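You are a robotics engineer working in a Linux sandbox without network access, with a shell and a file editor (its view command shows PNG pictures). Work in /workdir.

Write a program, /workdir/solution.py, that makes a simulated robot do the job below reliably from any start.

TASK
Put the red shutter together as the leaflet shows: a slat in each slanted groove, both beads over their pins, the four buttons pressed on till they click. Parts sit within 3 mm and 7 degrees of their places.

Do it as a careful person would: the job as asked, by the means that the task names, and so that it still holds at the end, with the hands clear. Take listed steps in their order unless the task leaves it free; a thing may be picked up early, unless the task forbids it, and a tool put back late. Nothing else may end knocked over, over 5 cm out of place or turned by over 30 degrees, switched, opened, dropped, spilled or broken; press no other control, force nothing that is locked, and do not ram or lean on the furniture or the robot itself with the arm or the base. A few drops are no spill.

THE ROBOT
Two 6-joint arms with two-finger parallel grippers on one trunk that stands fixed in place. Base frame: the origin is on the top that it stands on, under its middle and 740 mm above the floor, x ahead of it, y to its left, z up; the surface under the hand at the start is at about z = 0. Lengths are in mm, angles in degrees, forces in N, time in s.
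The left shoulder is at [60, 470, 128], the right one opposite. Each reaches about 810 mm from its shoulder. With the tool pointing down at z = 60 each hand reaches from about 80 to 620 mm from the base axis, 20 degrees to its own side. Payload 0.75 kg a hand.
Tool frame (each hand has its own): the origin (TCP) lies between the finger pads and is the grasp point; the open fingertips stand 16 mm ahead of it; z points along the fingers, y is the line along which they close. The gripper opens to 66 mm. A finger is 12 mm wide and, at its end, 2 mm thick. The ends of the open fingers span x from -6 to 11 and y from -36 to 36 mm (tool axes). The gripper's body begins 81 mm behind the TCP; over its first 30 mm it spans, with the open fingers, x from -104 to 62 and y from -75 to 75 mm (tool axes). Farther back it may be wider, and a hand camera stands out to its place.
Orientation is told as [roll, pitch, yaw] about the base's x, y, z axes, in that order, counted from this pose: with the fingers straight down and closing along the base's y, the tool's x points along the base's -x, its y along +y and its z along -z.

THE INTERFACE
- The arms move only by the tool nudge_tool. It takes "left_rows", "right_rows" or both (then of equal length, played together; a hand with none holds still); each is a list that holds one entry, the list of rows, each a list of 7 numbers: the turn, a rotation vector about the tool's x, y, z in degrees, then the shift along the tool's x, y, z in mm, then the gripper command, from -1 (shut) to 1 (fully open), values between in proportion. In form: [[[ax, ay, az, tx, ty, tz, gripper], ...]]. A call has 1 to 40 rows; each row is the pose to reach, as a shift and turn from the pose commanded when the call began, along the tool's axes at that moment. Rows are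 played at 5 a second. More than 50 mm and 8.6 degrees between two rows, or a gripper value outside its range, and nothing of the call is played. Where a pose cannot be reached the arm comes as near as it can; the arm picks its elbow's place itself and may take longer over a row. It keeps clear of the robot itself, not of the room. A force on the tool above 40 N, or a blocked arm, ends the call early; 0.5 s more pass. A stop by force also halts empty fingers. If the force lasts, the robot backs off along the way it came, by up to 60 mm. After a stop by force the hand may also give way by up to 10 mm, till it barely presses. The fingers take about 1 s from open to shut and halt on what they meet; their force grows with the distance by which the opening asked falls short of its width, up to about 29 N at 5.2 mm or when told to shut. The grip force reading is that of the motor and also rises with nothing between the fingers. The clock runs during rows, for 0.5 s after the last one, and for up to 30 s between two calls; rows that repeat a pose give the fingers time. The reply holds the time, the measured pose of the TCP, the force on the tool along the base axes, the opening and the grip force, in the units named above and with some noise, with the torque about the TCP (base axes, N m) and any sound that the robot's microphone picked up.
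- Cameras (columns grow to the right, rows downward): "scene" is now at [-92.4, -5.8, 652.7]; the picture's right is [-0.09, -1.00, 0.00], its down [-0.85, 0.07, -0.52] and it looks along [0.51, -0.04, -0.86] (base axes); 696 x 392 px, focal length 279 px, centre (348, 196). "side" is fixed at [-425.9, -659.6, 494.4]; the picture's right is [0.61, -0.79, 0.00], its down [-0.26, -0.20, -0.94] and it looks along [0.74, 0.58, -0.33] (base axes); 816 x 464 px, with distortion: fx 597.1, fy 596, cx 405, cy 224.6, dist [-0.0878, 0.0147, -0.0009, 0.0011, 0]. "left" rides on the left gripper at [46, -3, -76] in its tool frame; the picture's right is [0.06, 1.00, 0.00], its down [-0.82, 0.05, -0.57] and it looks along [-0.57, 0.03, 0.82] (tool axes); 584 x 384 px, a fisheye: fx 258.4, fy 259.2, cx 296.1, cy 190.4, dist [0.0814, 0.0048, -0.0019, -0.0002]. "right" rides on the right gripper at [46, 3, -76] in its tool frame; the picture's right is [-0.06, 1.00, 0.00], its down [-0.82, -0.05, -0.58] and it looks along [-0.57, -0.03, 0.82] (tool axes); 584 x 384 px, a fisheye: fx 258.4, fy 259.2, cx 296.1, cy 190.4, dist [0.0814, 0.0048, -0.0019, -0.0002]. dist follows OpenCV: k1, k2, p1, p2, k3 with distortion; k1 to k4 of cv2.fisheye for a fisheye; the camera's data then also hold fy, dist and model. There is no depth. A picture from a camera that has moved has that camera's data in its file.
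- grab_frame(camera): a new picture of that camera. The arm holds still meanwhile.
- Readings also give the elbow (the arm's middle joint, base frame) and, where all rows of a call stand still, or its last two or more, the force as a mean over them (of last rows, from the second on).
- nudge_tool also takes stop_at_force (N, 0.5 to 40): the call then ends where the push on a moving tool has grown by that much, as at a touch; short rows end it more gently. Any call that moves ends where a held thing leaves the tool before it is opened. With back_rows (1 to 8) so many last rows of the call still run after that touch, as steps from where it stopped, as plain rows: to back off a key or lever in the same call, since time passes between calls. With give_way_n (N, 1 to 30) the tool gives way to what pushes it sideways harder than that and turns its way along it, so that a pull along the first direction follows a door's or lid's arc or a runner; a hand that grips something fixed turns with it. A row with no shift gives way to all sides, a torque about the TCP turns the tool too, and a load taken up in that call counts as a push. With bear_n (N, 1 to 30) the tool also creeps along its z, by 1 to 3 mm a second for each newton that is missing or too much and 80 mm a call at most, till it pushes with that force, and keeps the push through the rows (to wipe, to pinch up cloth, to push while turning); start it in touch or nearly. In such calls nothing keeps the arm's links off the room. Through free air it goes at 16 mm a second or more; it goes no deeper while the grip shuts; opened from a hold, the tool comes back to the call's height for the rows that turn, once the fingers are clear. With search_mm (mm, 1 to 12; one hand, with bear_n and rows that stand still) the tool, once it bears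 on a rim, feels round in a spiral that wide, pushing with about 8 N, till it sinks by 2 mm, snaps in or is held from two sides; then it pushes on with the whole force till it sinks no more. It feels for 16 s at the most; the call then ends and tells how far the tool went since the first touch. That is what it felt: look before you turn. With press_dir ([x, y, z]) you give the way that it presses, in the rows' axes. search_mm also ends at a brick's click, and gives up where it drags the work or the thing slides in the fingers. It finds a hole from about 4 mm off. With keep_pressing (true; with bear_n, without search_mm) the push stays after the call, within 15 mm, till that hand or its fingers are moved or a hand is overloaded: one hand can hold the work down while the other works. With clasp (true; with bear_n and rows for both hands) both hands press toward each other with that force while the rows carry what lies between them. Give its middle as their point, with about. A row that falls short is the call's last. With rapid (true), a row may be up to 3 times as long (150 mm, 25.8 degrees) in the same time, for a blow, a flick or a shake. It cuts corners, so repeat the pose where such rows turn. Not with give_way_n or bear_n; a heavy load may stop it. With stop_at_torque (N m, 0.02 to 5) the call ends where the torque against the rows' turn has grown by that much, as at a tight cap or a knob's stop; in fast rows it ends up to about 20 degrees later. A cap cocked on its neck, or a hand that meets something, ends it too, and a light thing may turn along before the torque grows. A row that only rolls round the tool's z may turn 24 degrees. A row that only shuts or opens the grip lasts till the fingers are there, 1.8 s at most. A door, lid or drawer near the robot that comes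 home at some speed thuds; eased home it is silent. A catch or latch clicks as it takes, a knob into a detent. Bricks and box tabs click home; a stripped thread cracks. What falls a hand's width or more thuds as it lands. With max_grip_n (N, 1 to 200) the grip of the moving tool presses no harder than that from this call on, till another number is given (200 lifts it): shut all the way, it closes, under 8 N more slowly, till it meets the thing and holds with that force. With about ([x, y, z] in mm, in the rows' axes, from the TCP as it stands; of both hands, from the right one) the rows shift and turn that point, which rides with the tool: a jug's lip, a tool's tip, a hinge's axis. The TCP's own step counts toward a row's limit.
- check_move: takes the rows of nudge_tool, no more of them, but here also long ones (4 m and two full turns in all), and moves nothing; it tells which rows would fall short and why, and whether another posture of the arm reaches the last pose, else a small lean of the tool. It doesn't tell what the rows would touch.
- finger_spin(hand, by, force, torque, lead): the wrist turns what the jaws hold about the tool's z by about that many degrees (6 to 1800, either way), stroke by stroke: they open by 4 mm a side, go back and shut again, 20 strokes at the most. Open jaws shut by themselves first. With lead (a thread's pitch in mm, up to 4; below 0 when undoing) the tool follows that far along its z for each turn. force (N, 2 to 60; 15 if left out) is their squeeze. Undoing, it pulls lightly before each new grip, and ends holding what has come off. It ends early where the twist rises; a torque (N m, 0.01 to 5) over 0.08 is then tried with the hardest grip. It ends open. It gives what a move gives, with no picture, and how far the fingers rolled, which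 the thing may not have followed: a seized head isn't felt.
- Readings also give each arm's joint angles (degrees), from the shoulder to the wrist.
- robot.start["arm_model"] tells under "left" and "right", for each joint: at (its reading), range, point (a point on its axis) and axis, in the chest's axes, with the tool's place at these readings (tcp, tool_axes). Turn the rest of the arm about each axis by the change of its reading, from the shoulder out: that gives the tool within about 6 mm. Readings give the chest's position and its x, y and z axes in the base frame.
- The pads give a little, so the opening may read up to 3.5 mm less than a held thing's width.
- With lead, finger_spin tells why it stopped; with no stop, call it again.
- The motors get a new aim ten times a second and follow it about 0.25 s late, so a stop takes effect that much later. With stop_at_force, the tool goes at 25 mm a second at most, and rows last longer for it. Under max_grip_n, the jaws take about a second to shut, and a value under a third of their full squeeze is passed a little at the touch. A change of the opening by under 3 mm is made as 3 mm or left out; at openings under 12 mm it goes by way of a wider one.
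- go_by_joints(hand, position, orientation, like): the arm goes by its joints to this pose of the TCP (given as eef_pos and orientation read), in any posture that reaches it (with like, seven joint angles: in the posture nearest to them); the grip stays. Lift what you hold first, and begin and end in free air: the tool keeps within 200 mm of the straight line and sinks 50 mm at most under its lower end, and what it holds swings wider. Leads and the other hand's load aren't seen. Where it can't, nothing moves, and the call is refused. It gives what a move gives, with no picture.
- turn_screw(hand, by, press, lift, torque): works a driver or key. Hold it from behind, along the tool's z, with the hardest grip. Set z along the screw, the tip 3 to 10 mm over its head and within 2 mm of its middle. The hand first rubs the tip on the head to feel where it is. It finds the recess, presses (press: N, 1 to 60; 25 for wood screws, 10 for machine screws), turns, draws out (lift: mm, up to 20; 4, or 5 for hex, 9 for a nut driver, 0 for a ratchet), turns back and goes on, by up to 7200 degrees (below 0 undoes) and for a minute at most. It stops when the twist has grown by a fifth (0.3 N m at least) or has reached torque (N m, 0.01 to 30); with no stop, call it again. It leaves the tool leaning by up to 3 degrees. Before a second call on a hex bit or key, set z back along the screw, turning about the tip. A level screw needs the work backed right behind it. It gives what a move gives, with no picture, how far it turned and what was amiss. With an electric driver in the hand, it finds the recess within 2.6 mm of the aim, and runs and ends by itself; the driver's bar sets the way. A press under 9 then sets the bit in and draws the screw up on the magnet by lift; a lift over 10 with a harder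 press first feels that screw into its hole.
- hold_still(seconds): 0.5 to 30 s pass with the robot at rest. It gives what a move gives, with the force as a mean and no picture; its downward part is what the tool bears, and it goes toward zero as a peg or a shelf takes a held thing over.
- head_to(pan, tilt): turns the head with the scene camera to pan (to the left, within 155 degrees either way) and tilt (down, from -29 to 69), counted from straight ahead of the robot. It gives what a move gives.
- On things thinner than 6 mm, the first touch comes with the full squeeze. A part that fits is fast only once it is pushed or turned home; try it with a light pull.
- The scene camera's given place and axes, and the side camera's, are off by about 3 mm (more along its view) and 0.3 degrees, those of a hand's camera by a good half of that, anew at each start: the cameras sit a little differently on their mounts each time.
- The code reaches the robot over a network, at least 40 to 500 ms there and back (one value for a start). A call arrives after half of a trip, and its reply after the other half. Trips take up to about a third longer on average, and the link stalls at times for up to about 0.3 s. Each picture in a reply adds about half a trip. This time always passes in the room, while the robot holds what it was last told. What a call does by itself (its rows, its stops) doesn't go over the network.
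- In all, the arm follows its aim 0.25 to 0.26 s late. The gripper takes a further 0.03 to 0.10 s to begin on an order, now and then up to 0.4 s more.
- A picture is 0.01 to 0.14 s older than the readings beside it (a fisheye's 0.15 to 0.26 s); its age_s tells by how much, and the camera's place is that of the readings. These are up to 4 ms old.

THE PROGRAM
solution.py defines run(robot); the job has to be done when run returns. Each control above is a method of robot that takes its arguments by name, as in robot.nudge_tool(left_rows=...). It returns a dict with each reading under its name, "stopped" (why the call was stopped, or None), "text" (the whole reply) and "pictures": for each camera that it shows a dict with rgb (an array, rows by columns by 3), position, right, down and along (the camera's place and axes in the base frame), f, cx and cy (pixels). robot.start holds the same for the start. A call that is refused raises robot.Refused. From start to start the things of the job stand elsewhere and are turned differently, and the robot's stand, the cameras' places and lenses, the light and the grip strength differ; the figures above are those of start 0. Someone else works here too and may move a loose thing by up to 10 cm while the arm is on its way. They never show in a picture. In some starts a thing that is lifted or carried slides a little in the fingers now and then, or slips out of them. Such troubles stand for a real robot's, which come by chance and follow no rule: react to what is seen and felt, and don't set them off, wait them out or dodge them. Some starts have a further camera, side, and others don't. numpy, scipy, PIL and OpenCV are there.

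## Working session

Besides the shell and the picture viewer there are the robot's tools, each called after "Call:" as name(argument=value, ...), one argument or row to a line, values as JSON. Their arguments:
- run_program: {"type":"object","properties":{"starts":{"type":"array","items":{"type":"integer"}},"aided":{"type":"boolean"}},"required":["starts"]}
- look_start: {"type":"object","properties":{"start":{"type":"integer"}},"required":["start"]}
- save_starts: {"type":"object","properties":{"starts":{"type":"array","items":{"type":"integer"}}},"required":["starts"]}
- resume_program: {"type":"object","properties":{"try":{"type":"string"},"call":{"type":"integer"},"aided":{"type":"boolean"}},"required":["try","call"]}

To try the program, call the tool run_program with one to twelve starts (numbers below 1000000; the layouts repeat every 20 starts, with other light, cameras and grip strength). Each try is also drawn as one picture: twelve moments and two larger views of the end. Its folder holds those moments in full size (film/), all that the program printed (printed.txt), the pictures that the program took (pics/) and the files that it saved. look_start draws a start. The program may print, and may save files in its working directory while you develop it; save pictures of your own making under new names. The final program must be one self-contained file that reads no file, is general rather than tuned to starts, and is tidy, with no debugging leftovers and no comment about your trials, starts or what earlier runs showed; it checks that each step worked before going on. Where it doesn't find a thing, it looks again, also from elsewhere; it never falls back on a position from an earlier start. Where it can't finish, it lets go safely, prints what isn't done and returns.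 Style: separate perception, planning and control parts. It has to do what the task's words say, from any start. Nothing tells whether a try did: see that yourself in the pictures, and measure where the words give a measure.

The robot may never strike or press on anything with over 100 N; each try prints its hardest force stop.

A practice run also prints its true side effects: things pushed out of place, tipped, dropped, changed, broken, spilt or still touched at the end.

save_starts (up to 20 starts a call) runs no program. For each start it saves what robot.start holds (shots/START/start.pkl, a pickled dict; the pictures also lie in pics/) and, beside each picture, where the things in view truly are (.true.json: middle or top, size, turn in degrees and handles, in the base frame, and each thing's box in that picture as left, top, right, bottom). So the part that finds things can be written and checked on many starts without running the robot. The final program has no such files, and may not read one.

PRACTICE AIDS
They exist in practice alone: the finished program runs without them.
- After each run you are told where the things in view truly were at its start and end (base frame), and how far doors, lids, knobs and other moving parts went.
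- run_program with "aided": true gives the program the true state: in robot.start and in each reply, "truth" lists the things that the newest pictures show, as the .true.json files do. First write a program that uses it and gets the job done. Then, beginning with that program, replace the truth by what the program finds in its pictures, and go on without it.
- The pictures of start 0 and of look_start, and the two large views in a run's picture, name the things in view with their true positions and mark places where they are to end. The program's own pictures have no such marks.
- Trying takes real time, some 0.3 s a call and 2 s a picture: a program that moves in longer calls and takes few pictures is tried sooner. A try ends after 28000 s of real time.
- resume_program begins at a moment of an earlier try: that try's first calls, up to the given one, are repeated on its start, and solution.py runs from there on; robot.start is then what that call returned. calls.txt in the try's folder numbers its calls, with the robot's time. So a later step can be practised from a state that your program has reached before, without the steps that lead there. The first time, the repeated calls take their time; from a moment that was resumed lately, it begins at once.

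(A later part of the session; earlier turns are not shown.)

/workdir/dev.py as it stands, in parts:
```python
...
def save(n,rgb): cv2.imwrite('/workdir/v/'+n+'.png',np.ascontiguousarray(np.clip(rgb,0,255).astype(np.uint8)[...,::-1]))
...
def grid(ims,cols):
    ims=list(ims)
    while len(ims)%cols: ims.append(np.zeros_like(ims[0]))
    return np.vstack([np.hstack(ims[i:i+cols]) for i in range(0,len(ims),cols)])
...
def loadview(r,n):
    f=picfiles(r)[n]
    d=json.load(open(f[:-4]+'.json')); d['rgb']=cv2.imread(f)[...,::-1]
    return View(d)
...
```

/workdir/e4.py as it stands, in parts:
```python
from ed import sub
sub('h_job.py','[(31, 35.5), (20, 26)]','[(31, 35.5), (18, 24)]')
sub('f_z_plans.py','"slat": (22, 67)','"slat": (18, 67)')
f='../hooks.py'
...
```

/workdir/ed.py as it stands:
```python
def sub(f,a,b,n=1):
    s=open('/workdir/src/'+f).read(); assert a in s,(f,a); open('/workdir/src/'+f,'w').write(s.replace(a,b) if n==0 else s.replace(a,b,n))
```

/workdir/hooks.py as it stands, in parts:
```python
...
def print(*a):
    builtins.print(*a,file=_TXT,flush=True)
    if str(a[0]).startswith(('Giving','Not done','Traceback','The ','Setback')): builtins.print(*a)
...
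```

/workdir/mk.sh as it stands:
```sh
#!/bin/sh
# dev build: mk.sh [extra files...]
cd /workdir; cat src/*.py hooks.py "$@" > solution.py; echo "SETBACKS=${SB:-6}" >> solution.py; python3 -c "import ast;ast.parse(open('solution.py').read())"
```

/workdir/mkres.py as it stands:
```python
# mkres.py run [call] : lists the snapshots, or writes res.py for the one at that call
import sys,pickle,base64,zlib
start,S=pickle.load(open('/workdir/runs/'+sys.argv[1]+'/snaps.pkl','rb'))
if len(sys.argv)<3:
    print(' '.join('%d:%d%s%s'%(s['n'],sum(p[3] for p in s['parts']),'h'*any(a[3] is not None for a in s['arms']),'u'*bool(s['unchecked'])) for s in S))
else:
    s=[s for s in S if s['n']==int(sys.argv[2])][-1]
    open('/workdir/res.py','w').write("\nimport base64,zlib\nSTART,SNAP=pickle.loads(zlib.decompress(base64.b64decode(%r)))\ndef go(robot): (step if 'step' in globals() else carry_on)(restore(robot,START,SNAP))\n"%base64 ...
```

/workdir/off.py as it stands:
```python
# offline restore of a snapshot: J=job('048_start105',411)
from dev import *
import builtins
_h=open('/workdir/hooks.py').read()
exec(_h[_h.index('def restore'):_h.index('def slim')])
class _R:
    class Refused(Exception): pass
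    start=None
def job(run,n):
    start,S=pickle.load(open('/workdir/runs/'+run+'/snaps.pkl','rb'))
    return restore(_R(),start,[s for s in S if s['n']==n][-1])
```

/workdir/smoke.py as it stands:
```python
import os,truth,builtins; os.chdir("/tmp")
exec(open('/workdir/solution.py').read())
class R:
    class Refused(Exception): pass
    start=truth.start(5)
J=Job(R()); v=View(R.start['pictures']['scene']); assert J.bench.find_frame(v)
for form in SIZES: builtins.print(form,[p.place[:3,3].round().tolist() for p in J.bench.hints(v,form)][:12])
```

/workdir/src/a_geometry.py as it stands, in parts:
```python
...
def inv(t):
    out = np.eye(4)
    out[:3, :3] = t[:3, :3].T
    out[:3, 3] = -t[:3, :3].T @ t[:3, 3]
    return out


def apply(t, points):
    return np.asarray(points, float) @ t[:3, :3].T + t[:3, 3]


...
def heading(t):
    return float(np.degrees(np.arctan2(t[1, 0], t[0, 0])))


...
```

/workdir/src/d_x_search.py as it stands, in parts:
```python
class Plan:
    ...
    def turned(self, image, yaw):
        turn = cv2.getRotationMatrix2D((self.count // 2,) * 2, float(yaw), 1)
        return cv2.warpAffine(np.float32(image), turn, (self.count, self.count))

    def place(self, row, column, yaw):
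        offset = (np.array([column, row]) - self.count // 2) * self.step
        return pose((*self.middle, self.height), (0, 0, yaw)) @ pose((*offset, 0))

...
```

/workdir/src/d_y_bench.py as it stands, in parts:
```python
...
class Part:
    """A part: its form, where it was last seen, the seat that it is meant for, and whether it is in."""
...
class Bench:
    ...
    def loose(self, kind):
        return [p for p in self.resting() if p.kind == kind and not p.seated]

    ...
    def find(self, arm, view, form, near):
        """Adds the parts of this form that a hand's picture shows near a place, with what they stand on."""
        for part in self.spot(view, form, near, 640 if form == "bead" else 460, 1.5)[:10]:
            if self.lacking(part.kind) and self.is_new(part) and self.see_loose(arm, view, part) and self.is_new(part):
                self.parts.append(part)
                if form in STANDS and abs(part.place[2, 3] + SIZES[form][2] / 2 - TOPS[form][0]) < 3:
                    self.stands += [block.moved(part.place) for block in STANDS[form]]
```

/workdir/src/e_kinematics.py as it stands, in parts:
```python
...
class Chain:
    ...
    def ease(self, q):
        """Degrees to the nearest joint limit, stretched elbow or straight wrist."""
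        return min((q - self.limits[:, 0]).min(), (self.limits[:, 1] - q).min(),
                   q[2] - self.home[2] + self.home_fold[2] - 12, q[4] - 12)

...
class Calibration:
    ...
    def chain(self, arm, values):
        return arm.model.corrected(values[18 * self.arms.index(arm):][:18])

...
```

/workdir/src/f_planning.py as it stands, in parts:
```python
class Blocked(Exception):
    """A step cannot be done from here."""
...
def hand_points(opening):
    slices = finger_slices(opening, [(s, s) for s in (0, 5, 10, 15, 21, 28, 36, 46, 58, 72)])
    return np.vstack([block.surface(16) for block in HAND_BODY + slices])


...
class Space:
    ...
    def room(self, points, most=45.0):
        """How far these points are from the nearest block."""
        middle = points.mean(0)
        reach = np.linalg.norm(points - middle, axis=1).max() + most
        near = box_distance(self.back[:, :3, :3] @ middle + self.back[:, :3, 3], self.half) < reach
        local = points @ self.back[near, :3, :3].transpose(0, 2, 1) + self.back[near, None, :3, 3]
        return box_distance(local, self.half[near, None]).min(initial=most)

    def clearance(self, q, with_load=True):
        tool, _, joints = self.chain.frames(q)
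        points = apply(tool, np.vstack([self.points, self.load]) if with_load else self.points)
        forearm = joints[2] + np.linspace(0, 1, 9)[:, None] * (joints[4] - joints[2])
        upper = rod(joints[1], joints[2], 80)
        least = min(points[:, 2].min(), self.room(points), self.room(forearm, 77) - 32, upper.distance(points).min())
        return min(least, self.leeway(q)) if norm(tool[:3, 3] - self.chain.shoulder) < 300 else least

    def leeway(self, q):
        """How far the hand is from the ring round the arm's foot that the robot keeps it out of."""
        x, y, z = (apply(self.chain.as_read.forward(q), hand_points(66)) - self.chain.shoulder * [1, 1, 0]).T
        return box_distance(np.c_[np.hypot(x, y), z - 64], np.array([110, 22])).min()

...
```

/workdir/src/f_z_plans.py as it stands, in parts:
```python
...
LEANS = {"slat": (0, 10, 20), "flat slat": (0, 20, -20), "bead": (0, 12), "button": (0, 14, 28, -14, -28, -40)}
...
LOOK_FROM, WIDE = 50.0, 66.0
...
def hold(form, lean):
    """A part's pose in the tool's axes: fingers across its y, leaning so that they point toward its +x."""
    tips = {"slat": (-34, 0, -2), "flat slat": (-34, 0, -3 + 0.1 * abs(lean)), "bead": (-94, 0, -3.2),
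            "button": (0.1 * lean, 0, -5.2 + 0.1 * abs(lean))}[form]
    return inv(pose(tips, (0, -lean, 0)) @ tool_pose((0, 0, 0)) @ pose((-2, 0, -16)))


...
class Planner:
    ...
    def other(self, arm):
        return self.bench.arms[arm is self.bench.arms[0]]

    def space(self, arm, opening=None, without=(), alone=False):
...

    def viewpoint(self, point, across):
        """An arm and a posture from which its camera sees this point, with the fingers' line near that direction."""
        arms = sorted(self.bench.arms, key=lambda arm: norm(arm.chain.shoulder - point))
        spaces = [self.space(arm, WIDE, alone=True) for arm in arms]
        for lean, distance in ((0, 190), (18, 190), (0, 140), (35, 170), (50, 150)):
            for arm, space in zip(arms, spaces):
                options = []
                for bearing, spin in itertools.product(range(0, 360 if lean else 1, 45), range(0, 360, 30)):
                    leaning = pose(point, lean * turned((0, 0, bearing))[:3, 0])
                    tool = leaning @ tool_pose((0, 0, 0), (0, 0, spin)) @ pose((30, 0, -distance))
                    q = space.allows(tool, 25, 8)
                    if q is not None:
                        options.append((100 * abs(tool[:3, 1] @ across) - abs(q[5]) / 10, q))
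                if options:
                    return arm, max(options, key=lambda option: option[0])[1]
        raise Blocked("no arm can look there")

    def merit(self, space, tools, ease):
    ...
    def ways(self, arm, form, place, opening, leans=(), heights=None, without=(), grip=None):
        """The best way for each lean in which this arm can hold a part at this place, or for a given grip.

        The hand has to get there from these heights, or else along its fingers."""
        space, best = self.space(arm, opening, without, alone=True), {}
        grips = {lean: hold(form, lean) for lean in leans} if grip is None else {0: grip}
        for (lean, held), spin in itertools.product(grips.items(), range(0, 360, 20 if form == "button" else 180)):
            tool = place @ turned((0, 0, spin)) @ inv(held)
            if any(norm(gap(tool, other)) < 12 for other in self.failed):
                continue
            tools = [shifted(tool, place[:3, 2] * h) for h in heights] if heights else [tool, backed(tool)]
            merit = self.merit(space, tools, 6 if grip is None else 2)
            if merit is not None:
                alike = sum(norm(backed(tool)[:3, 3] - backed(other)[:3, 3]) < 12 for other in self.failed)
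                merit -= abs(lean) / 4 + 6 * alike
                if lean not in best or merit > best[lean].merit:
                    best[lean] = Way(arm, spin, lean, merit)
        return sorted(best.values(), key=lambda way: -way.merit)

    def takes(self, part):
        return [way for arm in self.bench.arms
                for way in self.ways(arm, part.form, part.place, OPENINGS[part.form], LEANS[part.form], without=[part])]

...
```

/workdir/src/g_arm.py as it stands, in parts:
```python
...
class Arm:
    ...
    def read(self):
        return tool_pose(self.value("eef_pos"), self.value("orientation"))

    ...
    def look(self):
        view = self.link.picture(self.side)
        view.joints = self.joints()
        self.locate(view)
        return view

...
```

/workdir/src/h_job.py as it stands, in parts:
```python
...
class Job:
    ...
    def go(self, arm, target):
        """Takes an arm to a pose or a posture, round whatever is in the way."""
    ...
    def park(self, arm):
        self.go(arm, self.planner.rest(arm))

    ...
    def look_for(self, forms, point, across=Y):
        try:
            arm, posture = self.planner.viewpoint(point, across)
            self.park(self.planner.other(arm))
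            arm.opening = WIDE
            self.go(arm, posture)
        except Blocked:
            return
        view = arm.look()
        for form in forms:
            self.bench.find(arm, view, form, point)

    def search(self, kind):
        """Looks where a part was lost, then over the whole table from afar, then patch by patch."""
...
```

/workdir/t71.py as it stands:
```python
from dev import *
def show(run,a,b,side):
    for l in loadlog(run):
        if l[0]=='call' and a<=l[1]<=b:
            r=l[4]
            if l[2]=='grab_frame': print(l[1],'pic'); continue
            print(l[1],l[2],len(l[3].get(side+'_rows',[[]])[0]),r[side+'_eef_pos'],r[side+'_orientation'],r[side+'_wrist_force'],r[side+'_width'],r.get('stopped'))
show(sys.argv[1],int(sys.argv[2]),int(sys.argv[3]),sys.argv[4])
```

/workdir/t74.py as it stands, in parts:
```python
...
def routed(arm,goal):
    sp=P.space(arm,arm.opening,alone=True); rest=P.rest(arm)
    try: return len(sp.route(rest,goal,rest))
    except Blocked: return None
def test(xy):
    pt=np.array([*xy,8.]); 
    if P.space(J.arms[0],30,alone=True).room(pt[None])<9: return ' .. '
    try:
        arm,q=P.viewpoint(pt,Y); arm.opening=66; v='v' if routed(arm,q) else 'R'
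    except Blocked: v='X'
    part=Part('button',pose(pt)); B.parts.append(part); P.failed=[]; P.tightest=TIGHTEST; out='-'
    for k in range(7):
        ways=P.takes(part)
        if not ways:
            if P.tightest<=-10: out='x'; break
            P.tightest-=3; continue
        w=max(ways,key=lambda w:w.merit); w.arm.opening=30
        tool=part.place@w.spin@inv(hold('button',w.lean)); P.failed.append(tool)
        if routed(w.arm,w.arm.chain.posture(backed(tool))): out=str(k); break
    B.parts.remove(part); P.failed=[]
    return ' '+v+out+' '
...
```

```bash
cd /workdir && python3 - <<'EOF'
from ed import sub
sub('f_z_plans.py','''    def viewpoint(self, point, across):
        """An arm and a posture from which its camera sees this point, with the fingers' line near that direction."""''',
'''    def viewpoints(self, point, across):
        """Arms and postures from which a hand's camera sees this point, with the fingers' line near that direction."""''')
sub('f_z_plans.py','''                    return arm, max(options, key=lambda option: option[0])[1]
        raise Blocked("no arm can look there")
''','''                    yield arm, max(options, key=lambda option: option[0])[1]
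''')
sub('h_job.py','''        try:
            arm, posture = self.planner.viewpoint(point, across)
            self.park(self.planner.other(arm))
            arm.opening = WIDE
            self.go(arm, posture)
        except Blocked:
            return
        view = arm.look()
        for form in forms:
            self.bench.find(arm, view, form, point)
''','''        """Looks for parts round this point, from the first viewpoint that an arm gets to."""
        for arm, posture in self.planner.viewpoints(point, across):
            try:
                self.park(self.planner.other(arm))
                arm.opening = WIDE
                self.go(arm, posture)
            except Blocked:
                continue
            view = arm.look()
            for form in forms:
                self.bench.find(arm, view, form, point)
            return
''')
s=open('t74.py').read()
a=s.index("    try:\n        arm,q=P.viewpoint"); b=s.index("    part=Part(")
s=s[:a]+"""    v='X'
    for k,(arm,q) in enumerate(P.viewpoints(pt,Y)):
        arm.opening=66
        if routed(arm,q): v='vabcdefghijk'[k]; break
"""+s[b:]
open('t74.py','w').write(s)
EOF
timeout 100 python3 t74.py 048_start105 411 "[-110]" "range(-40,41,40)"; time timeout 470 python3 t74.py 048_start105 411 "range(-60,261,40)" "range(-640,-279,40)"
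```

```text
        -4   0   4
 -110  a2  b2  a2 
       -64 -60 -56 -52 -48 -44 -40 -36 -32 -28
  -60  v0  v0  v0  ..  ..  ..  v0  v0  v0  v0 
  -20  v0  v0  v0  ..  ..  ..  ..  v0  v0  v0 
   20  v0  v0  ..  ..  ..  ..  ..  ..  v0  v0 
   60  v0  v0  ..  ..  ..  ..  ..  ..  v0  v0 
  100  v0  v0  ..  ..  ..  ..  ..  ..  v0  v0 
  140  v0  v0  v0  ..  ..  ..  ..  v0  v0  v0 
  180  v0  v0  v0  v0  v0  v0  v0  v0  v0  .. 
  220  v0  v0  v0  v0  v0  ..  ..  v0  v0  .. 
  260  v0  v0  v0  ..  ..  ..  ..  ..  v0  .. 
real	1m1.639s
user	1m49.260s
sys	0m0.198s
```

```bash
cd /workdir && python3 mkres.py 048_start100 | tr ' ' '\n' | grep ":11$" | head -2; n=$(python3 mkres.py 048_start100 | tr ' ' '\n' | grep ":11$" | head -1 | cut -d: -f1); time timeout 570 python3 t74.py 048_start100 $n "range(170,591,35)" "range(-620,621,45)"
```

```text
373:11
       -62 -57 -53 -48 -44 -39 -35 -30 -26 -21 -17 -12  -8  -3   1   5  10  14  19  23  28  32  37  41  46  50  55  59
  170  v0  v0  v0  ..  ..  v0  v0  v0  v0  v0  v0  v0  v0  ..  ..  ..  ..  ..  v0  v0  v0  v0  v0  v0  ..  ..  v0  v0 
  205  v0  v0  v0  v0  v0  v0  v0  v0  v0  v0  v0  v0  v0  ..  ..  ..  ..  ..  v0  v0  v0  v0  v0  v0  v0  v0  v0  v0 
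  240  v0  v0  v0  v0  v0  v0  v0  v0  v0  v0  v0  v0  v0  ..  ..  ..  ..  ..  v0  v0  v0  v0  v0  v0  v0  v0  v0  v0 
  275  v0  v0  v0  v0  v0  v0  v0  v0  v0  v0  ..  v0  v0  ..  ..  ..  ..  v0  ..  v0  v0  v0  v0  v0  v0  v0  v0  v0 
  310  v0  v0  v0  v0  v0  v0  v0  v0  v0  v0  ..  ..  ..  ..  ..  ..  ..  ..  ..  v0  v0  ..  v0  v0  v0  v0  v0  v0 
  345  v0  v0  v0  v0  v0  v0  v0  ..  ..  v0  ..  ..  ..  v0  v0  ..  v0  v0  ..  ..  v0  ..  ..  ..  v0  v0  v0  v0 
  380  v0  v0  v0  v0  v0  v0  ..  ..  ..  ..  ..  ..  ..  v0  v0  ..  v0  v0  ..  ..  ..  ..  ..  ..  ..  v0  v0  v0 
  415  v0  v0  v0  v0  v0  v0  ..  ..  ..  ..  ..  ..  ..  v0  v0  ..  v0  v0  ..  ..  ..  ..  ..  ..  ..  v0  v0  v0 
  450  v0  v0  v0  v0  v0  v0  ..  ..  ..  v0  ..  ..  ..  ..  ..  ..  ..  ..  ..  v0  ..  ..  ..  ..  ..  v0  v0  v0 
  485  v0  v0  v0  v0  v0  v0  v0  ..  v0  v0  ..  ..  ..  ..  ..  ..  ..  ..  ..  v0  v0  v0  v0  v0  v0  v0  v0  v0 
  520  v0  v0  v0  v0  v0  v0  v0  v0  v0  ..  ..  ..  ..  ..  ..  ..  ..  ..  ..  v0  v0  v0  v0  v0  v0  v0  v0  v0 
  555  v0  v0  v0  v0  v0  v0  v0  v0  v0  v0  v0  v0  v0  v0  v0  v0  v0  v0  v0  v0  v1  v0  v0  v0  v0  v0  v0  v0 
  590  v0  v0  v0  v0  v0  v0  v0  v0  v0  v0  v3  v-  v4  v-  vx  v-  v1  v-  v0  v0  v1  v0  v0  v0  v0  v0  v0  v0 
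real	2m38.018s
user	5m5.994s
sys	0m0.310s
```

```bash
cd /workdir && python3 mkres.py 048_start105 411 && SB=14 ./mk.sh res.py && python3 lint.py | grep -v "unused local"; awk 'length>120' src/*.py
```

```text
undefined step go
unused def __getattr__
unused attr camera
blank3 []
```

Call:
resume_program(
  try="048_start105",
  call=411,
)

```text
start 105: the program ran to its end; ended at 1183 s after 83 calls; force stops 0; side effects: none; picture: runs/049_start105/film.png
truly, at the start (base frame, mm): shutter slat middle [270.0, 324.0, 24.0], turned -90.0 degrees; shutter slat middle [261.0, 292.0, 24.0], turned -90.0 degrees; shutter slat middle [253.0, 259.0, 24.0], turned -90.0 degrees; shutter slat middle [244.0, 226.0, 24.0], turned -90.0 degrees; shutter slat middle [236.0, 193.0, 24.0], turned -90.0 degrees; shutter slat middle [270.0, -382.0, 24.0], turned -90.0 degrees; shutter slat middle [279.0, -415.0, 24.0], turned -90.0 degrees; shutter slat middle [288.0, -448.0, 24.0], turned -90.0 degrees; shutter slat middle [297.0, -481.0, 24.0], turned -90.0 degrees; cover bead middle [91.0, -102.0, 17.0], turned -89.0 degrees; cover bead middle [140.0, -101.0, 17.0], turned -89.0 degrees; wooden button middle [-38.0, -97.0, 8.0], turned -52.0 degrees; wooden button middle [117.0, 274.0, 8.0], turned -34.0 degrees; wooden button middle [248.0, -316.0, 8.0], turned 166.0 degrees; wooden button middle [117.0, -369.0, 8.0], turned -14.0 degrees; red shutter frame middle [290.0, -80.0, 40.0], turned -90.0 degrees
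truly, at the end (base frame, mm): shutter slat middle [290.0, -56.0, 32.0], turned -90.0 degrees; shutter slat middle [290.0, -23.0, 32.0], turned -90.0 degrees; shutter slat middle [290.0, 44.0, 32.0], turned -90.0 degrees; shutter slat middle [290.0, 11.0, 32.0], turned -90.0 degrees; shutter slat middle [290.0, 77.0, 32.0], turned -90.0 degrees; shutter slat middle [289.0, -154.0, 32.0], turned 90.0 degrees; shutter slat middle [289.0, -187.0, 32.0], turned 90.0 degrees; shutter slat middle [290.0, -89.0, 32.0], turned 90.0 degrees; shutter slat middle [290.0, -121.0, 32.0], turned 90.0 degrees; cover bead middle [376.0, -80.0, 56.0], turned -90.0 degrees; cover bead middle [204.0, -79.0, 56.0], turned -90.0 degrees; wooden button middle [204.0, 51.0, 68.0], turned -46.0 degrees; wooden button middle [376.0, 51.0, 68.0], turned -14.0 degrees; wooden button middle [376.0, -209.0, 68.0], turned 124.0 degrees; wooden button middle [204.0, -209.0, 68.0], turned -7.0 degrees; slat comb middle [284.0, -432.0, 9.0], turned -75.0 degrees
Setback: no clear way for the arm.
Setback: no clear way for the arm.
Setback: no clear way for the arm.
Setback: no clear way for the arm.
Setback: no clear way for the arm.
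```

```bash
cd /workdir && grep -v "push\|coax\|stage\|last\|above" runs/049_start105/log.txt | cut -c1-150; diff -r bak/src_046 src | grep -c '^[<>]'
```

```text
c0 p-1 TAKE button [117. 275.   8.] -> [ 86. 130.  68.] left 0 t=966
   stand d 0.8 calls 2 F [-0.5, 1.5, 11.2]
   p1 held d [-0.7  0.3 -0.  -0.  -0.   0. ] 35/0.90 
  [24] nudge_tool  heard: snap
c28 p2 TAKE button [ 120. -369.    8.] -> [ -86. -130.   68.] right -28 t=1026
   stand d 6.2 calls 1 F [-0.3, 2.2, 15.1]
   p4 held d [-1.3  0.  -0.  -0.   0.   0. ] 30/0.91 
  [55] nudge_tool  heard: snap
c56 p5 TAKE button [-120.  -52.    8.] -> [-86. 130.  68.] right 0 t=1086
Setback: no clear way for the arm.
c56 p5 TAKE button [-120.  -52.    8.] -> [-86. 130.  68.] right 14 t=1086
Setback: no clear way for the arm.
c56 p5 TAKE button [-120.  -52.    8.] -> [-86. 130.  68.] left -14 t=1086
Setback: no clear way for the arm.
c57 p5 TAKE button [-120.  -52.    8.] -> [-86. 130.  68.] right 0 t=1100
Setback: no clear way for the arm.
c57 p5 TAKE button [-120.  -52.    8.] -> [-86. 130.  68.] right -14 t=1100
Setback: no clear way for the arm.
c57 p5 TAKE button [-120.  -52.    8.] -> [-86. 130.  68.] right 28 t=1100
   stand d 0.4 calls 2 F [1.8, 0.2, 11.9]
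   p7 held d [-0.9 -0.   0.  -0.   0.1  0. ] 36/0.86 
  [81] nudge_tool  heard: snap
END real 209 cpu 59
49
```

```bash
cd /workdir && python3 t71.py 049_start105 29 42 right; cat > t75.py <<'EOF'
from off import *
J=job('048_start105',411); B=J.bench; P=J.planner
part=[p for p in B.loose('button') if p.place[1,3]<-300][0]; print(part.place[:3,3])
arm=J.arms[1]; sp=P.space(arm,30,[part],alone=True)
for lean in LEANS['button']:
    row=[]
    for spin in range(0,360,20):
        tool=part.place@turned((0,0,spin))@inv(hold('button',lean)); q=arm.chain.posture(tool)
        if q is None or arm.chain.ease(q)<6: continue
        tips=apply(tool,hand_points(30)); tips=tips[tips[:,2]<14]
        c=sp.clearance(q,False)
        if c>-6: row.append('%d: c%.1f tip%.1f lw%.1f e%.0f'%(spin,c,sp.room(tips),sp.leeway(q),arm.chain.ease(q)))
    print(lean,row)
print([(w.arm.side,w.lean,round(w.merit,1),round(heading(w.spin))) for w in P.takes(part)])
EOF
python3 t75.py; cat > t72.py <<'EOF'
from dev import *
save('a',grid([loadview('049_start105',n).rgb.clip(0,255).astype(np.uint8)[40:300,150:450] for n in (3,4,5,1)],4))
EOF
python3 t72.py
```

```text
29 nudge_tool 0 [267.5, -471.3, 233.3] [-1.2, 0.6, 4.5] [0.5, 0.1, -0.2] 0.0 None
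30 nudge_tool 15 [135.9, -345.2, 64.2] [1.2, 28.9, 65.3] [-3.0, -3.3, 0.8] 30.0 None
31 pic
32 nudge_tool 7 [130.3, -355.4, 41.7] [1.4, 29.0, 65.5] [-0.3, 1.0, 3.9] 30.0 None
33 nudge_tool 10 [124.3, -366.7, 25.8] [1.3, 28.9, 65.5] [0.8, 2.1, 2.8] 30.0 None
34 nudge_tool 5 [124.5, -366.8, 25.0] [1.3, 28.9, 65.5] [-1.9, -0.9, 11.2] 30.0 None
35 nudge_tool 5 [124.6, -366.7, 24.7] [1.2, 28.8, 65.5] [-3.1, -3.6, 16.8] 30.0 None
36 nudge_tool 5 [124.4, -366.9, 26.4] [1.3, 28.7, 65.5] [-0.9, 1.0, -6.1] 30.0 None
37 nudge_tool 2 [125.2, -366.5, 27.3] [1.2, 28.8, 65.5] [-1.1, -3.0, 0.0] 16.0 None
38 nudge_tool 9 [136.6, -345.4, 70.7] [1.1, 28.9, 65.4] [0.8, -0.1, -5.2] 16.0 None
39 nudge_tool 9 [209.8, -236.7, 102.4] [1.0, 28.9, 65.4] [-4.4, -5.8, -1.7] 16.0 None
40 nudge_tool 9 [210.7, -236.0, 85.8] [1.1, 29.1, 65.5] [-0.3, 2.2, 15.1] 16.0 None
41 nudge_tool 7 [211.0, -235.5, 108.9] [0.6, 29.1, 64.7] [0.2, 0.8, -5.7] 16.0 None
42 pic
[ 120.04 -368.55    8.  ]
0 []
14 []
28 []
-14 []
-28 ['40: c-4.6 tip3.3 lw-4.6 e30', '60: c-1.8 tip1.2 lw-0.8 e31']
-40 ['80: c-4.7 tip0.7 lw-4.7 e36']
[('right', -28, np.float64(-10.2), 60)]
```

View /workdir/v/a.png

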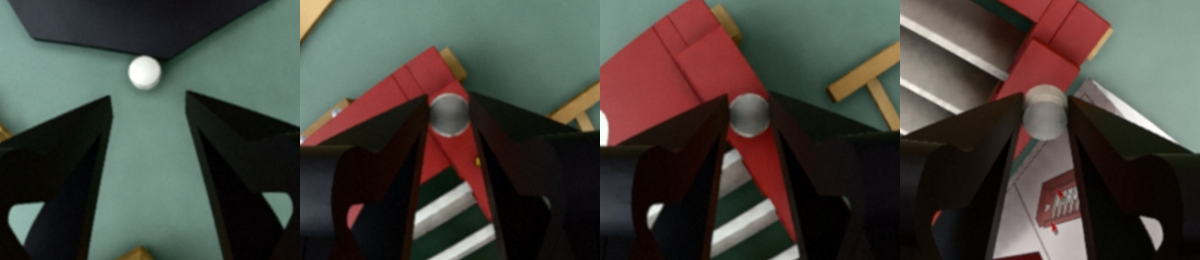

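```bash
cd /workdir && python3 - <<'EOF'
from ed import sub
sub('f_z_plans.py','"button": (0.1 * lean, 0, -5.2 + 0.1 * abs(lean))}','"button": (0, 0, -5.2 + 0.08 * abs(lean))}')
sub('f_z_plans.py','merit -= abs(lean) / 4 + 6 * alike','merit -= abs(lean) / 4 + 10 * alike')
EOF
python3 t75.py; python3 mkres.py 048_start105 411 && SB=14 ./mk.sh res.py
```

```text
[ 120.04 -368.55    8.  ]
0 []
14 []
28 []
-14 []
-28 ['40: c-2.3 tip6.1 lw-1.8 e31', '60: c-2.3 tip4.0 lw1.9 e31']
-40 ['80: c-0.9 tip-0.1 lw-0.9 e37']
[('right', -40, np.float64(-2.3), 80), ('right', -28, np.float64(-17.4), 40)]
```

Call:
resume_program(
  try="048_start105",
  call=411,
)

```text
start 105: the program ran to its end; ended at 1187 s after 92 calls; force stops 0; side effects: none; picture: runs/050_start105/film.png
truly, at the start (base frame, mm): shutter slat middle [270.0, 324.0, 24.0], turned -90.0 degrees; shutter slat middle [261.0, 292.0, 24.0], turned -90.0 degrees; shutter slat middle [253.0, 259.0, 24.0], turned -90.0 degrees; shutter slat middle [244.0, 226.0, 24.0], turned -90.0 degrees; shutter slat middle [236.0, 193.0, 24.0], turned -90.0 degrees; shutter slat middle [270.0, -382.0, 24.0], turned -90.0 degrees; shutter slat middle [279.0, -415.0, 24.0], turned -90.0 degrees; shutter slat middle [288.0, -448.0, 24.0], turned -90.0 degrees; shutter slat middle [297.0, -481.0, 24.0], turned -90.0 degrees; cover bead middle [91.0, -102.0, 17.0], turned -89.0 degrees; cover bead middle [140.0, -101.0, 17.0], turned -89.0 degrees; wooden button middle [-38.0, -97.0, 8.0], turned -52.0 degrees; wooden button middle [117.0, 274.0, 8.0], turned -34.0 degrees; wooden button middle [248.0, -316.0, 8.0], turned 166.0 degrees; wooden button middle [117.0, -369.0, 8.0], turned -14.0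 degrees; red shutter frame middle [290.0, -80.0, 40.0], turned -90.0 degrees
truly, at the end (base frame, mm): shutter slat middle [290.0, -55.0, 32.0], turned -90.0 degrees; shutter slat middle [290.0, -22.0, 32.0], turned -90.0 degrees; shutter slat middle [290.0, 44.0, 32.0], turned -90.0 degrees; shutter slat middle [289.0, 10.0, 32.0], turned -90.0 degrees; shutter slat middle [290.0, 77.0, 32.0], turned -90.0 degrees; shutter slat middle [289.0, -154.0, 32.0], turned 90.0 degrees; shutter slat middle [289.0, -187.0, 32.0], turned 90.0 degrees; shutter slat middle [290.0, -88.0, 32.0], turned 90.0 degrees; shutter slat middle [290.0, -121.0, 32.0], turned 90.0 degrees; cover bead middle [375.0, -80.0, 56.0], turned -90.0 degrees; cover bead middle [203.0, -78.0, 56.0], turned -90.0 degrees; wooden button middle [204.0, 51.0, 68.0], turned 92.0 degrees; wooden button middle [376.0, 51.0, 68.0], turned -12.0 degrees; wooden button middle [376.0, -209.0, 68.0], turned 124.0 degrees; wooden button middle [204.0, -209.0, 68.0], turned -25.0 degrees; slat comb middle [284.0, -432.0, 9.0], turned -75.0 degrees
Setback: a button is not in the fingers.
Setback: no clear way for the arm.
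Setback: no clear way for the arm.
Setback: no clear way for the arm.
Setback: no clear way for the arm.
```

```bash
cd /workdir && grep -v "push\|coax\|stage\|last\|above" runs/050_start105/log.txt | cut -c1-150; python3 t71.py 050_start105 1 14 left;  python3 t71.py 050_start105 28 52 right
```

```text
c0 p-1 TAKE button [117. 275.   8.] -> [ 86. 130.  68.] left 0 t=966
  [7] nudge_tool stopped in row 6 (left hand): the held thing left the tool; the commanded pose is now the measured one 
Setback: a button is not in the fingers.
c10 p1 look button [118. 275.   0.] lacking 0
c10 p1 TAKE button [118. 274.   8.] -> [ 86. 130.  68.] left 0 t=990
   stand d 0.2 calls 2 F [-2.8, 4.5, 11.0]
   p3 held d [-0.1  0.3  0.  -0.  -0.  -0. ] 37/0.95 
  [35] nudge_tool  heard: snap
c36 p4 TAKE button [ 120. -369.    8.] -> [ -86. -130.   68.] right -40 t=1044
   stand d 0.3 calls 4 F [1.8, 0.8, 14.6]
   p6 held d [-1.1 -0.  -0.   0.  -0.1  0. ] 25/0.83 
  [63] nudge_tool  heard: snap
c64 p7 TAKE button [-120.  -52.    8.] -> [-86. 130.  68.] right 0 t=1102
Setback: no clear way for the arm.
c64 p7 TAKE button [-120.  -52.    8.] -> [-86. 130.  68.] right 14 t=1102
Setback: no clear way for the arm.
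c64 p7 TAKE button [-120.  -52.    8.] -> [-86. 130.  68.] left 14 t=1102
Setback: no clear way for the arm.
c65 p7 TAKE button [-120.  -52.    8.] -> [-86. 130.  68.] right 0 t=1112
Setback: no clear way for the arm.
c65 p7 TAKE button [-120.  -52.    8.] -> [-86. 130.  68.] right -14 t=1112
   stand d 0.8 calls 2 F [1.8, 0.0, 13.9]
   p9 held d [ 0.5 -0.1 -0.  -0.   0.1 -0. ] 27/0.83 
  [90] nudge_tool  heard: snap
END real 218 cpu 34
1 nudge_tool 0 [273.8, 469.9, 232.9] [0.2, -0.4, 1.7] [0.3, 0.3, 0.2] 66.0 None
2 nudge_tool 17 [117.2, 270.0, 71.5] [-0.4, -0.4, -78.3] [-0.6, 4.3, 1.3] 30.0 None
3 pic
4 nudge_tool 7 [116.9, 270.5, 44.7] [0.0, -0.3, -78.2] [0.5, -0.3, 3.4] 30.0 None
5 nudge_tool 9 [117.8, 270.5, 27.0] [0.0, -0.6, -78.3] [-0.9, 0.3, 3.7] 30.0 None
6 nudge_tool 2 [117.8, 270.8, 26.5] [0.0, -0.4, -77.9] [-1.4, 2.1, 11.1] 16.4 None
7 nudge_tool 9 [117.7, 270.9, 68.3] [0.0, -0.6, -77.9] [-1.2, 2.3, -0.4] 0.0 stopped in row 6 (left hand): the held thing left the tool; the commanded pose is now the measured one
8 go_by_joints 0 [117.7, 270.9, 68.4] [0.0, -0.6, -77.9] [-1.6, 2.3, -0.5] 0.0 None
9 nudge_tool 17 [86.7, 274.3, 190.1] [-0.7, 0.2, 1.7] [0.9, -1.6, -4.6] 66.0 None
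10 pic
11 nudge_tool 17 [119.1, 270.2, 70.2] [0.0, -0.5, -78.2] [-0.5, -0.9, 3.8] 30.0 None
12 pic
13 nudge_tool 7 [117.1, 268.6, 46.1] [0.0, -0.5, -78.2] [0.9, 0.0, 3.7] 30.0 None
14 nudge_tool 10 [117.4, 270.4, 26.7] [0.0, -0.5, -78.3] [-0.6, -0.7, 3.5] 30.0 None
28 nudge_tool 0 [267.5, -471.9, 232.0] [-1.0, 0.8, 4.5] [-0.7, 0.7, -0.6] 0.0 None
29 pic
30 nudge_tool 0 [267.5, -471.9, 232.0] [-1.0, 0.8, 4.5] [-0.6, -0.1, 0.3] 0.0 None
31 nudge_tool 0 [267.5, -471.9, 232.0] [-1.0, 0.8, 4.5] [0.4, 0.2, -0.1] 0.0 None
32 nudge_tool 0 [267.5, -471.9, 232.0] [-1.0, 0.9, 4.5] [-1.7, 0.2, -0.7] 0.0 None
33 nudge_tool 0 [267.5, -471.9, 232.0] [-1.0, 0.9, 4.5] [-0.9, 0.5, -0.7] 0.0 None
34 nudge_tool 0 [267.5, -471.9, 232.0] [-1.0, 0.9, 4.5] [-0.7, 0.4, -0.2] 0.0 None
35 nudge_tool 0 [267.5, -471.9, 232.0] [-1.0, 0.9, 4.5] [0.1, 1.3, 0.4] 0.0 None
36 nudge_tool 0 [267.5, -471.9, 232.0] [-1.0, 0.9, 4.5] [-0.1, 0.4, -0.6] 0.0 None
37 nudge_tool 0 [267.5, -471.9, 232.0] [-1.0, 0.9, 4.5] [0.0, -0.7, 0.1] 0.0 None
38 nudge_tool 19 [129.5, -328.1, 56.7] [3.1, 41.1, 86.4] [1.2, 1.4, 3.9] 30.0 None
39 pic
40 nudge_tool 7 [125.9, -341.8, 38.7] [3.3, 41.1, 86.6] [0.2, 1.7, 2.7] 30.0 None
41 nudge_tool 10 [122.6, -358.9, 24.0] [3.5, 41.2, 86.9] [0.6, 3.1, 1.3] 30.0 None
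42 nudge_tool 5 [122.2, -359.2, 22.2] [3.2, 41.1, 86.5] [0.4, 1.6, 3.1] 30.0 None
43 nudge_tool 5 [122.9, -359.0, 20.4] [3.0, 41.1, 86.4] [-0.9, -0.9, 2.5] 30.0 None
44 nudge_tool 5 [121.8, -358.7, 19.4] [3.4, 41.0, 86.7] [-0.3, 2.0, 3.3] 30.0 None
45 nudge_tool 5 [121.7, -358.7, 17.5] [3.3, 41.0, 86.6] [-0.2, 1.7, 2.9] 30.0 None
46 nudge_tool 2 [122.0, -358.9, 17.5] [3.3, 41.0, 86.6] [0.9, 3.9, 5.6] 17.0 None
47 nudge_tool 9 [124.8, -326.6, 54.8] [4.3, 40.8, 87.2] [-0.5, -1.3, -6.0] 17.0 None
48 nudge_tool 9 [212.5, -229.8, 101.0] [2.6, 41.4, 65.9] [-4.8, -6.7, -0.2] 17.0 None
49 nudge_tool 10 [212.7, -231.5, 79.1] [2.3, 41.1, 65.7] [-0.1, 1.2, 2.3] 17.0 None
50 nudge_tool 5 [212.6, -231.2, 76.6] [2.4, 41.3, 65.9] [-0.6, -1.1, 5.3] 17.0 None
51 nudge_tool 5 [212.5, -231.4, 76.5] [2.3, 41.2, 65.9] [4.1, 7.1, 8.8] 17.0 None
52 nudge_tool 5 [212.5, -231.5, 76.4] [2.3, 41.2, 65.9] [1.8, 0.8, 14.6] 17.0 None
```

```bash
cd /workdir
mkdir -p bak/src_051 && cp src/*.py bak/src_051/ && cat src/*.py > solution.py && python3 smoke.py >/dev/null && python3 lint.py | grep -v "unused local"; awk 'length>120' src/*.py; SB=14 ./mk.sh && wc -l solution.py
```

```text
unused def run
unused global run
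blank3 []
2006 solution.py
```

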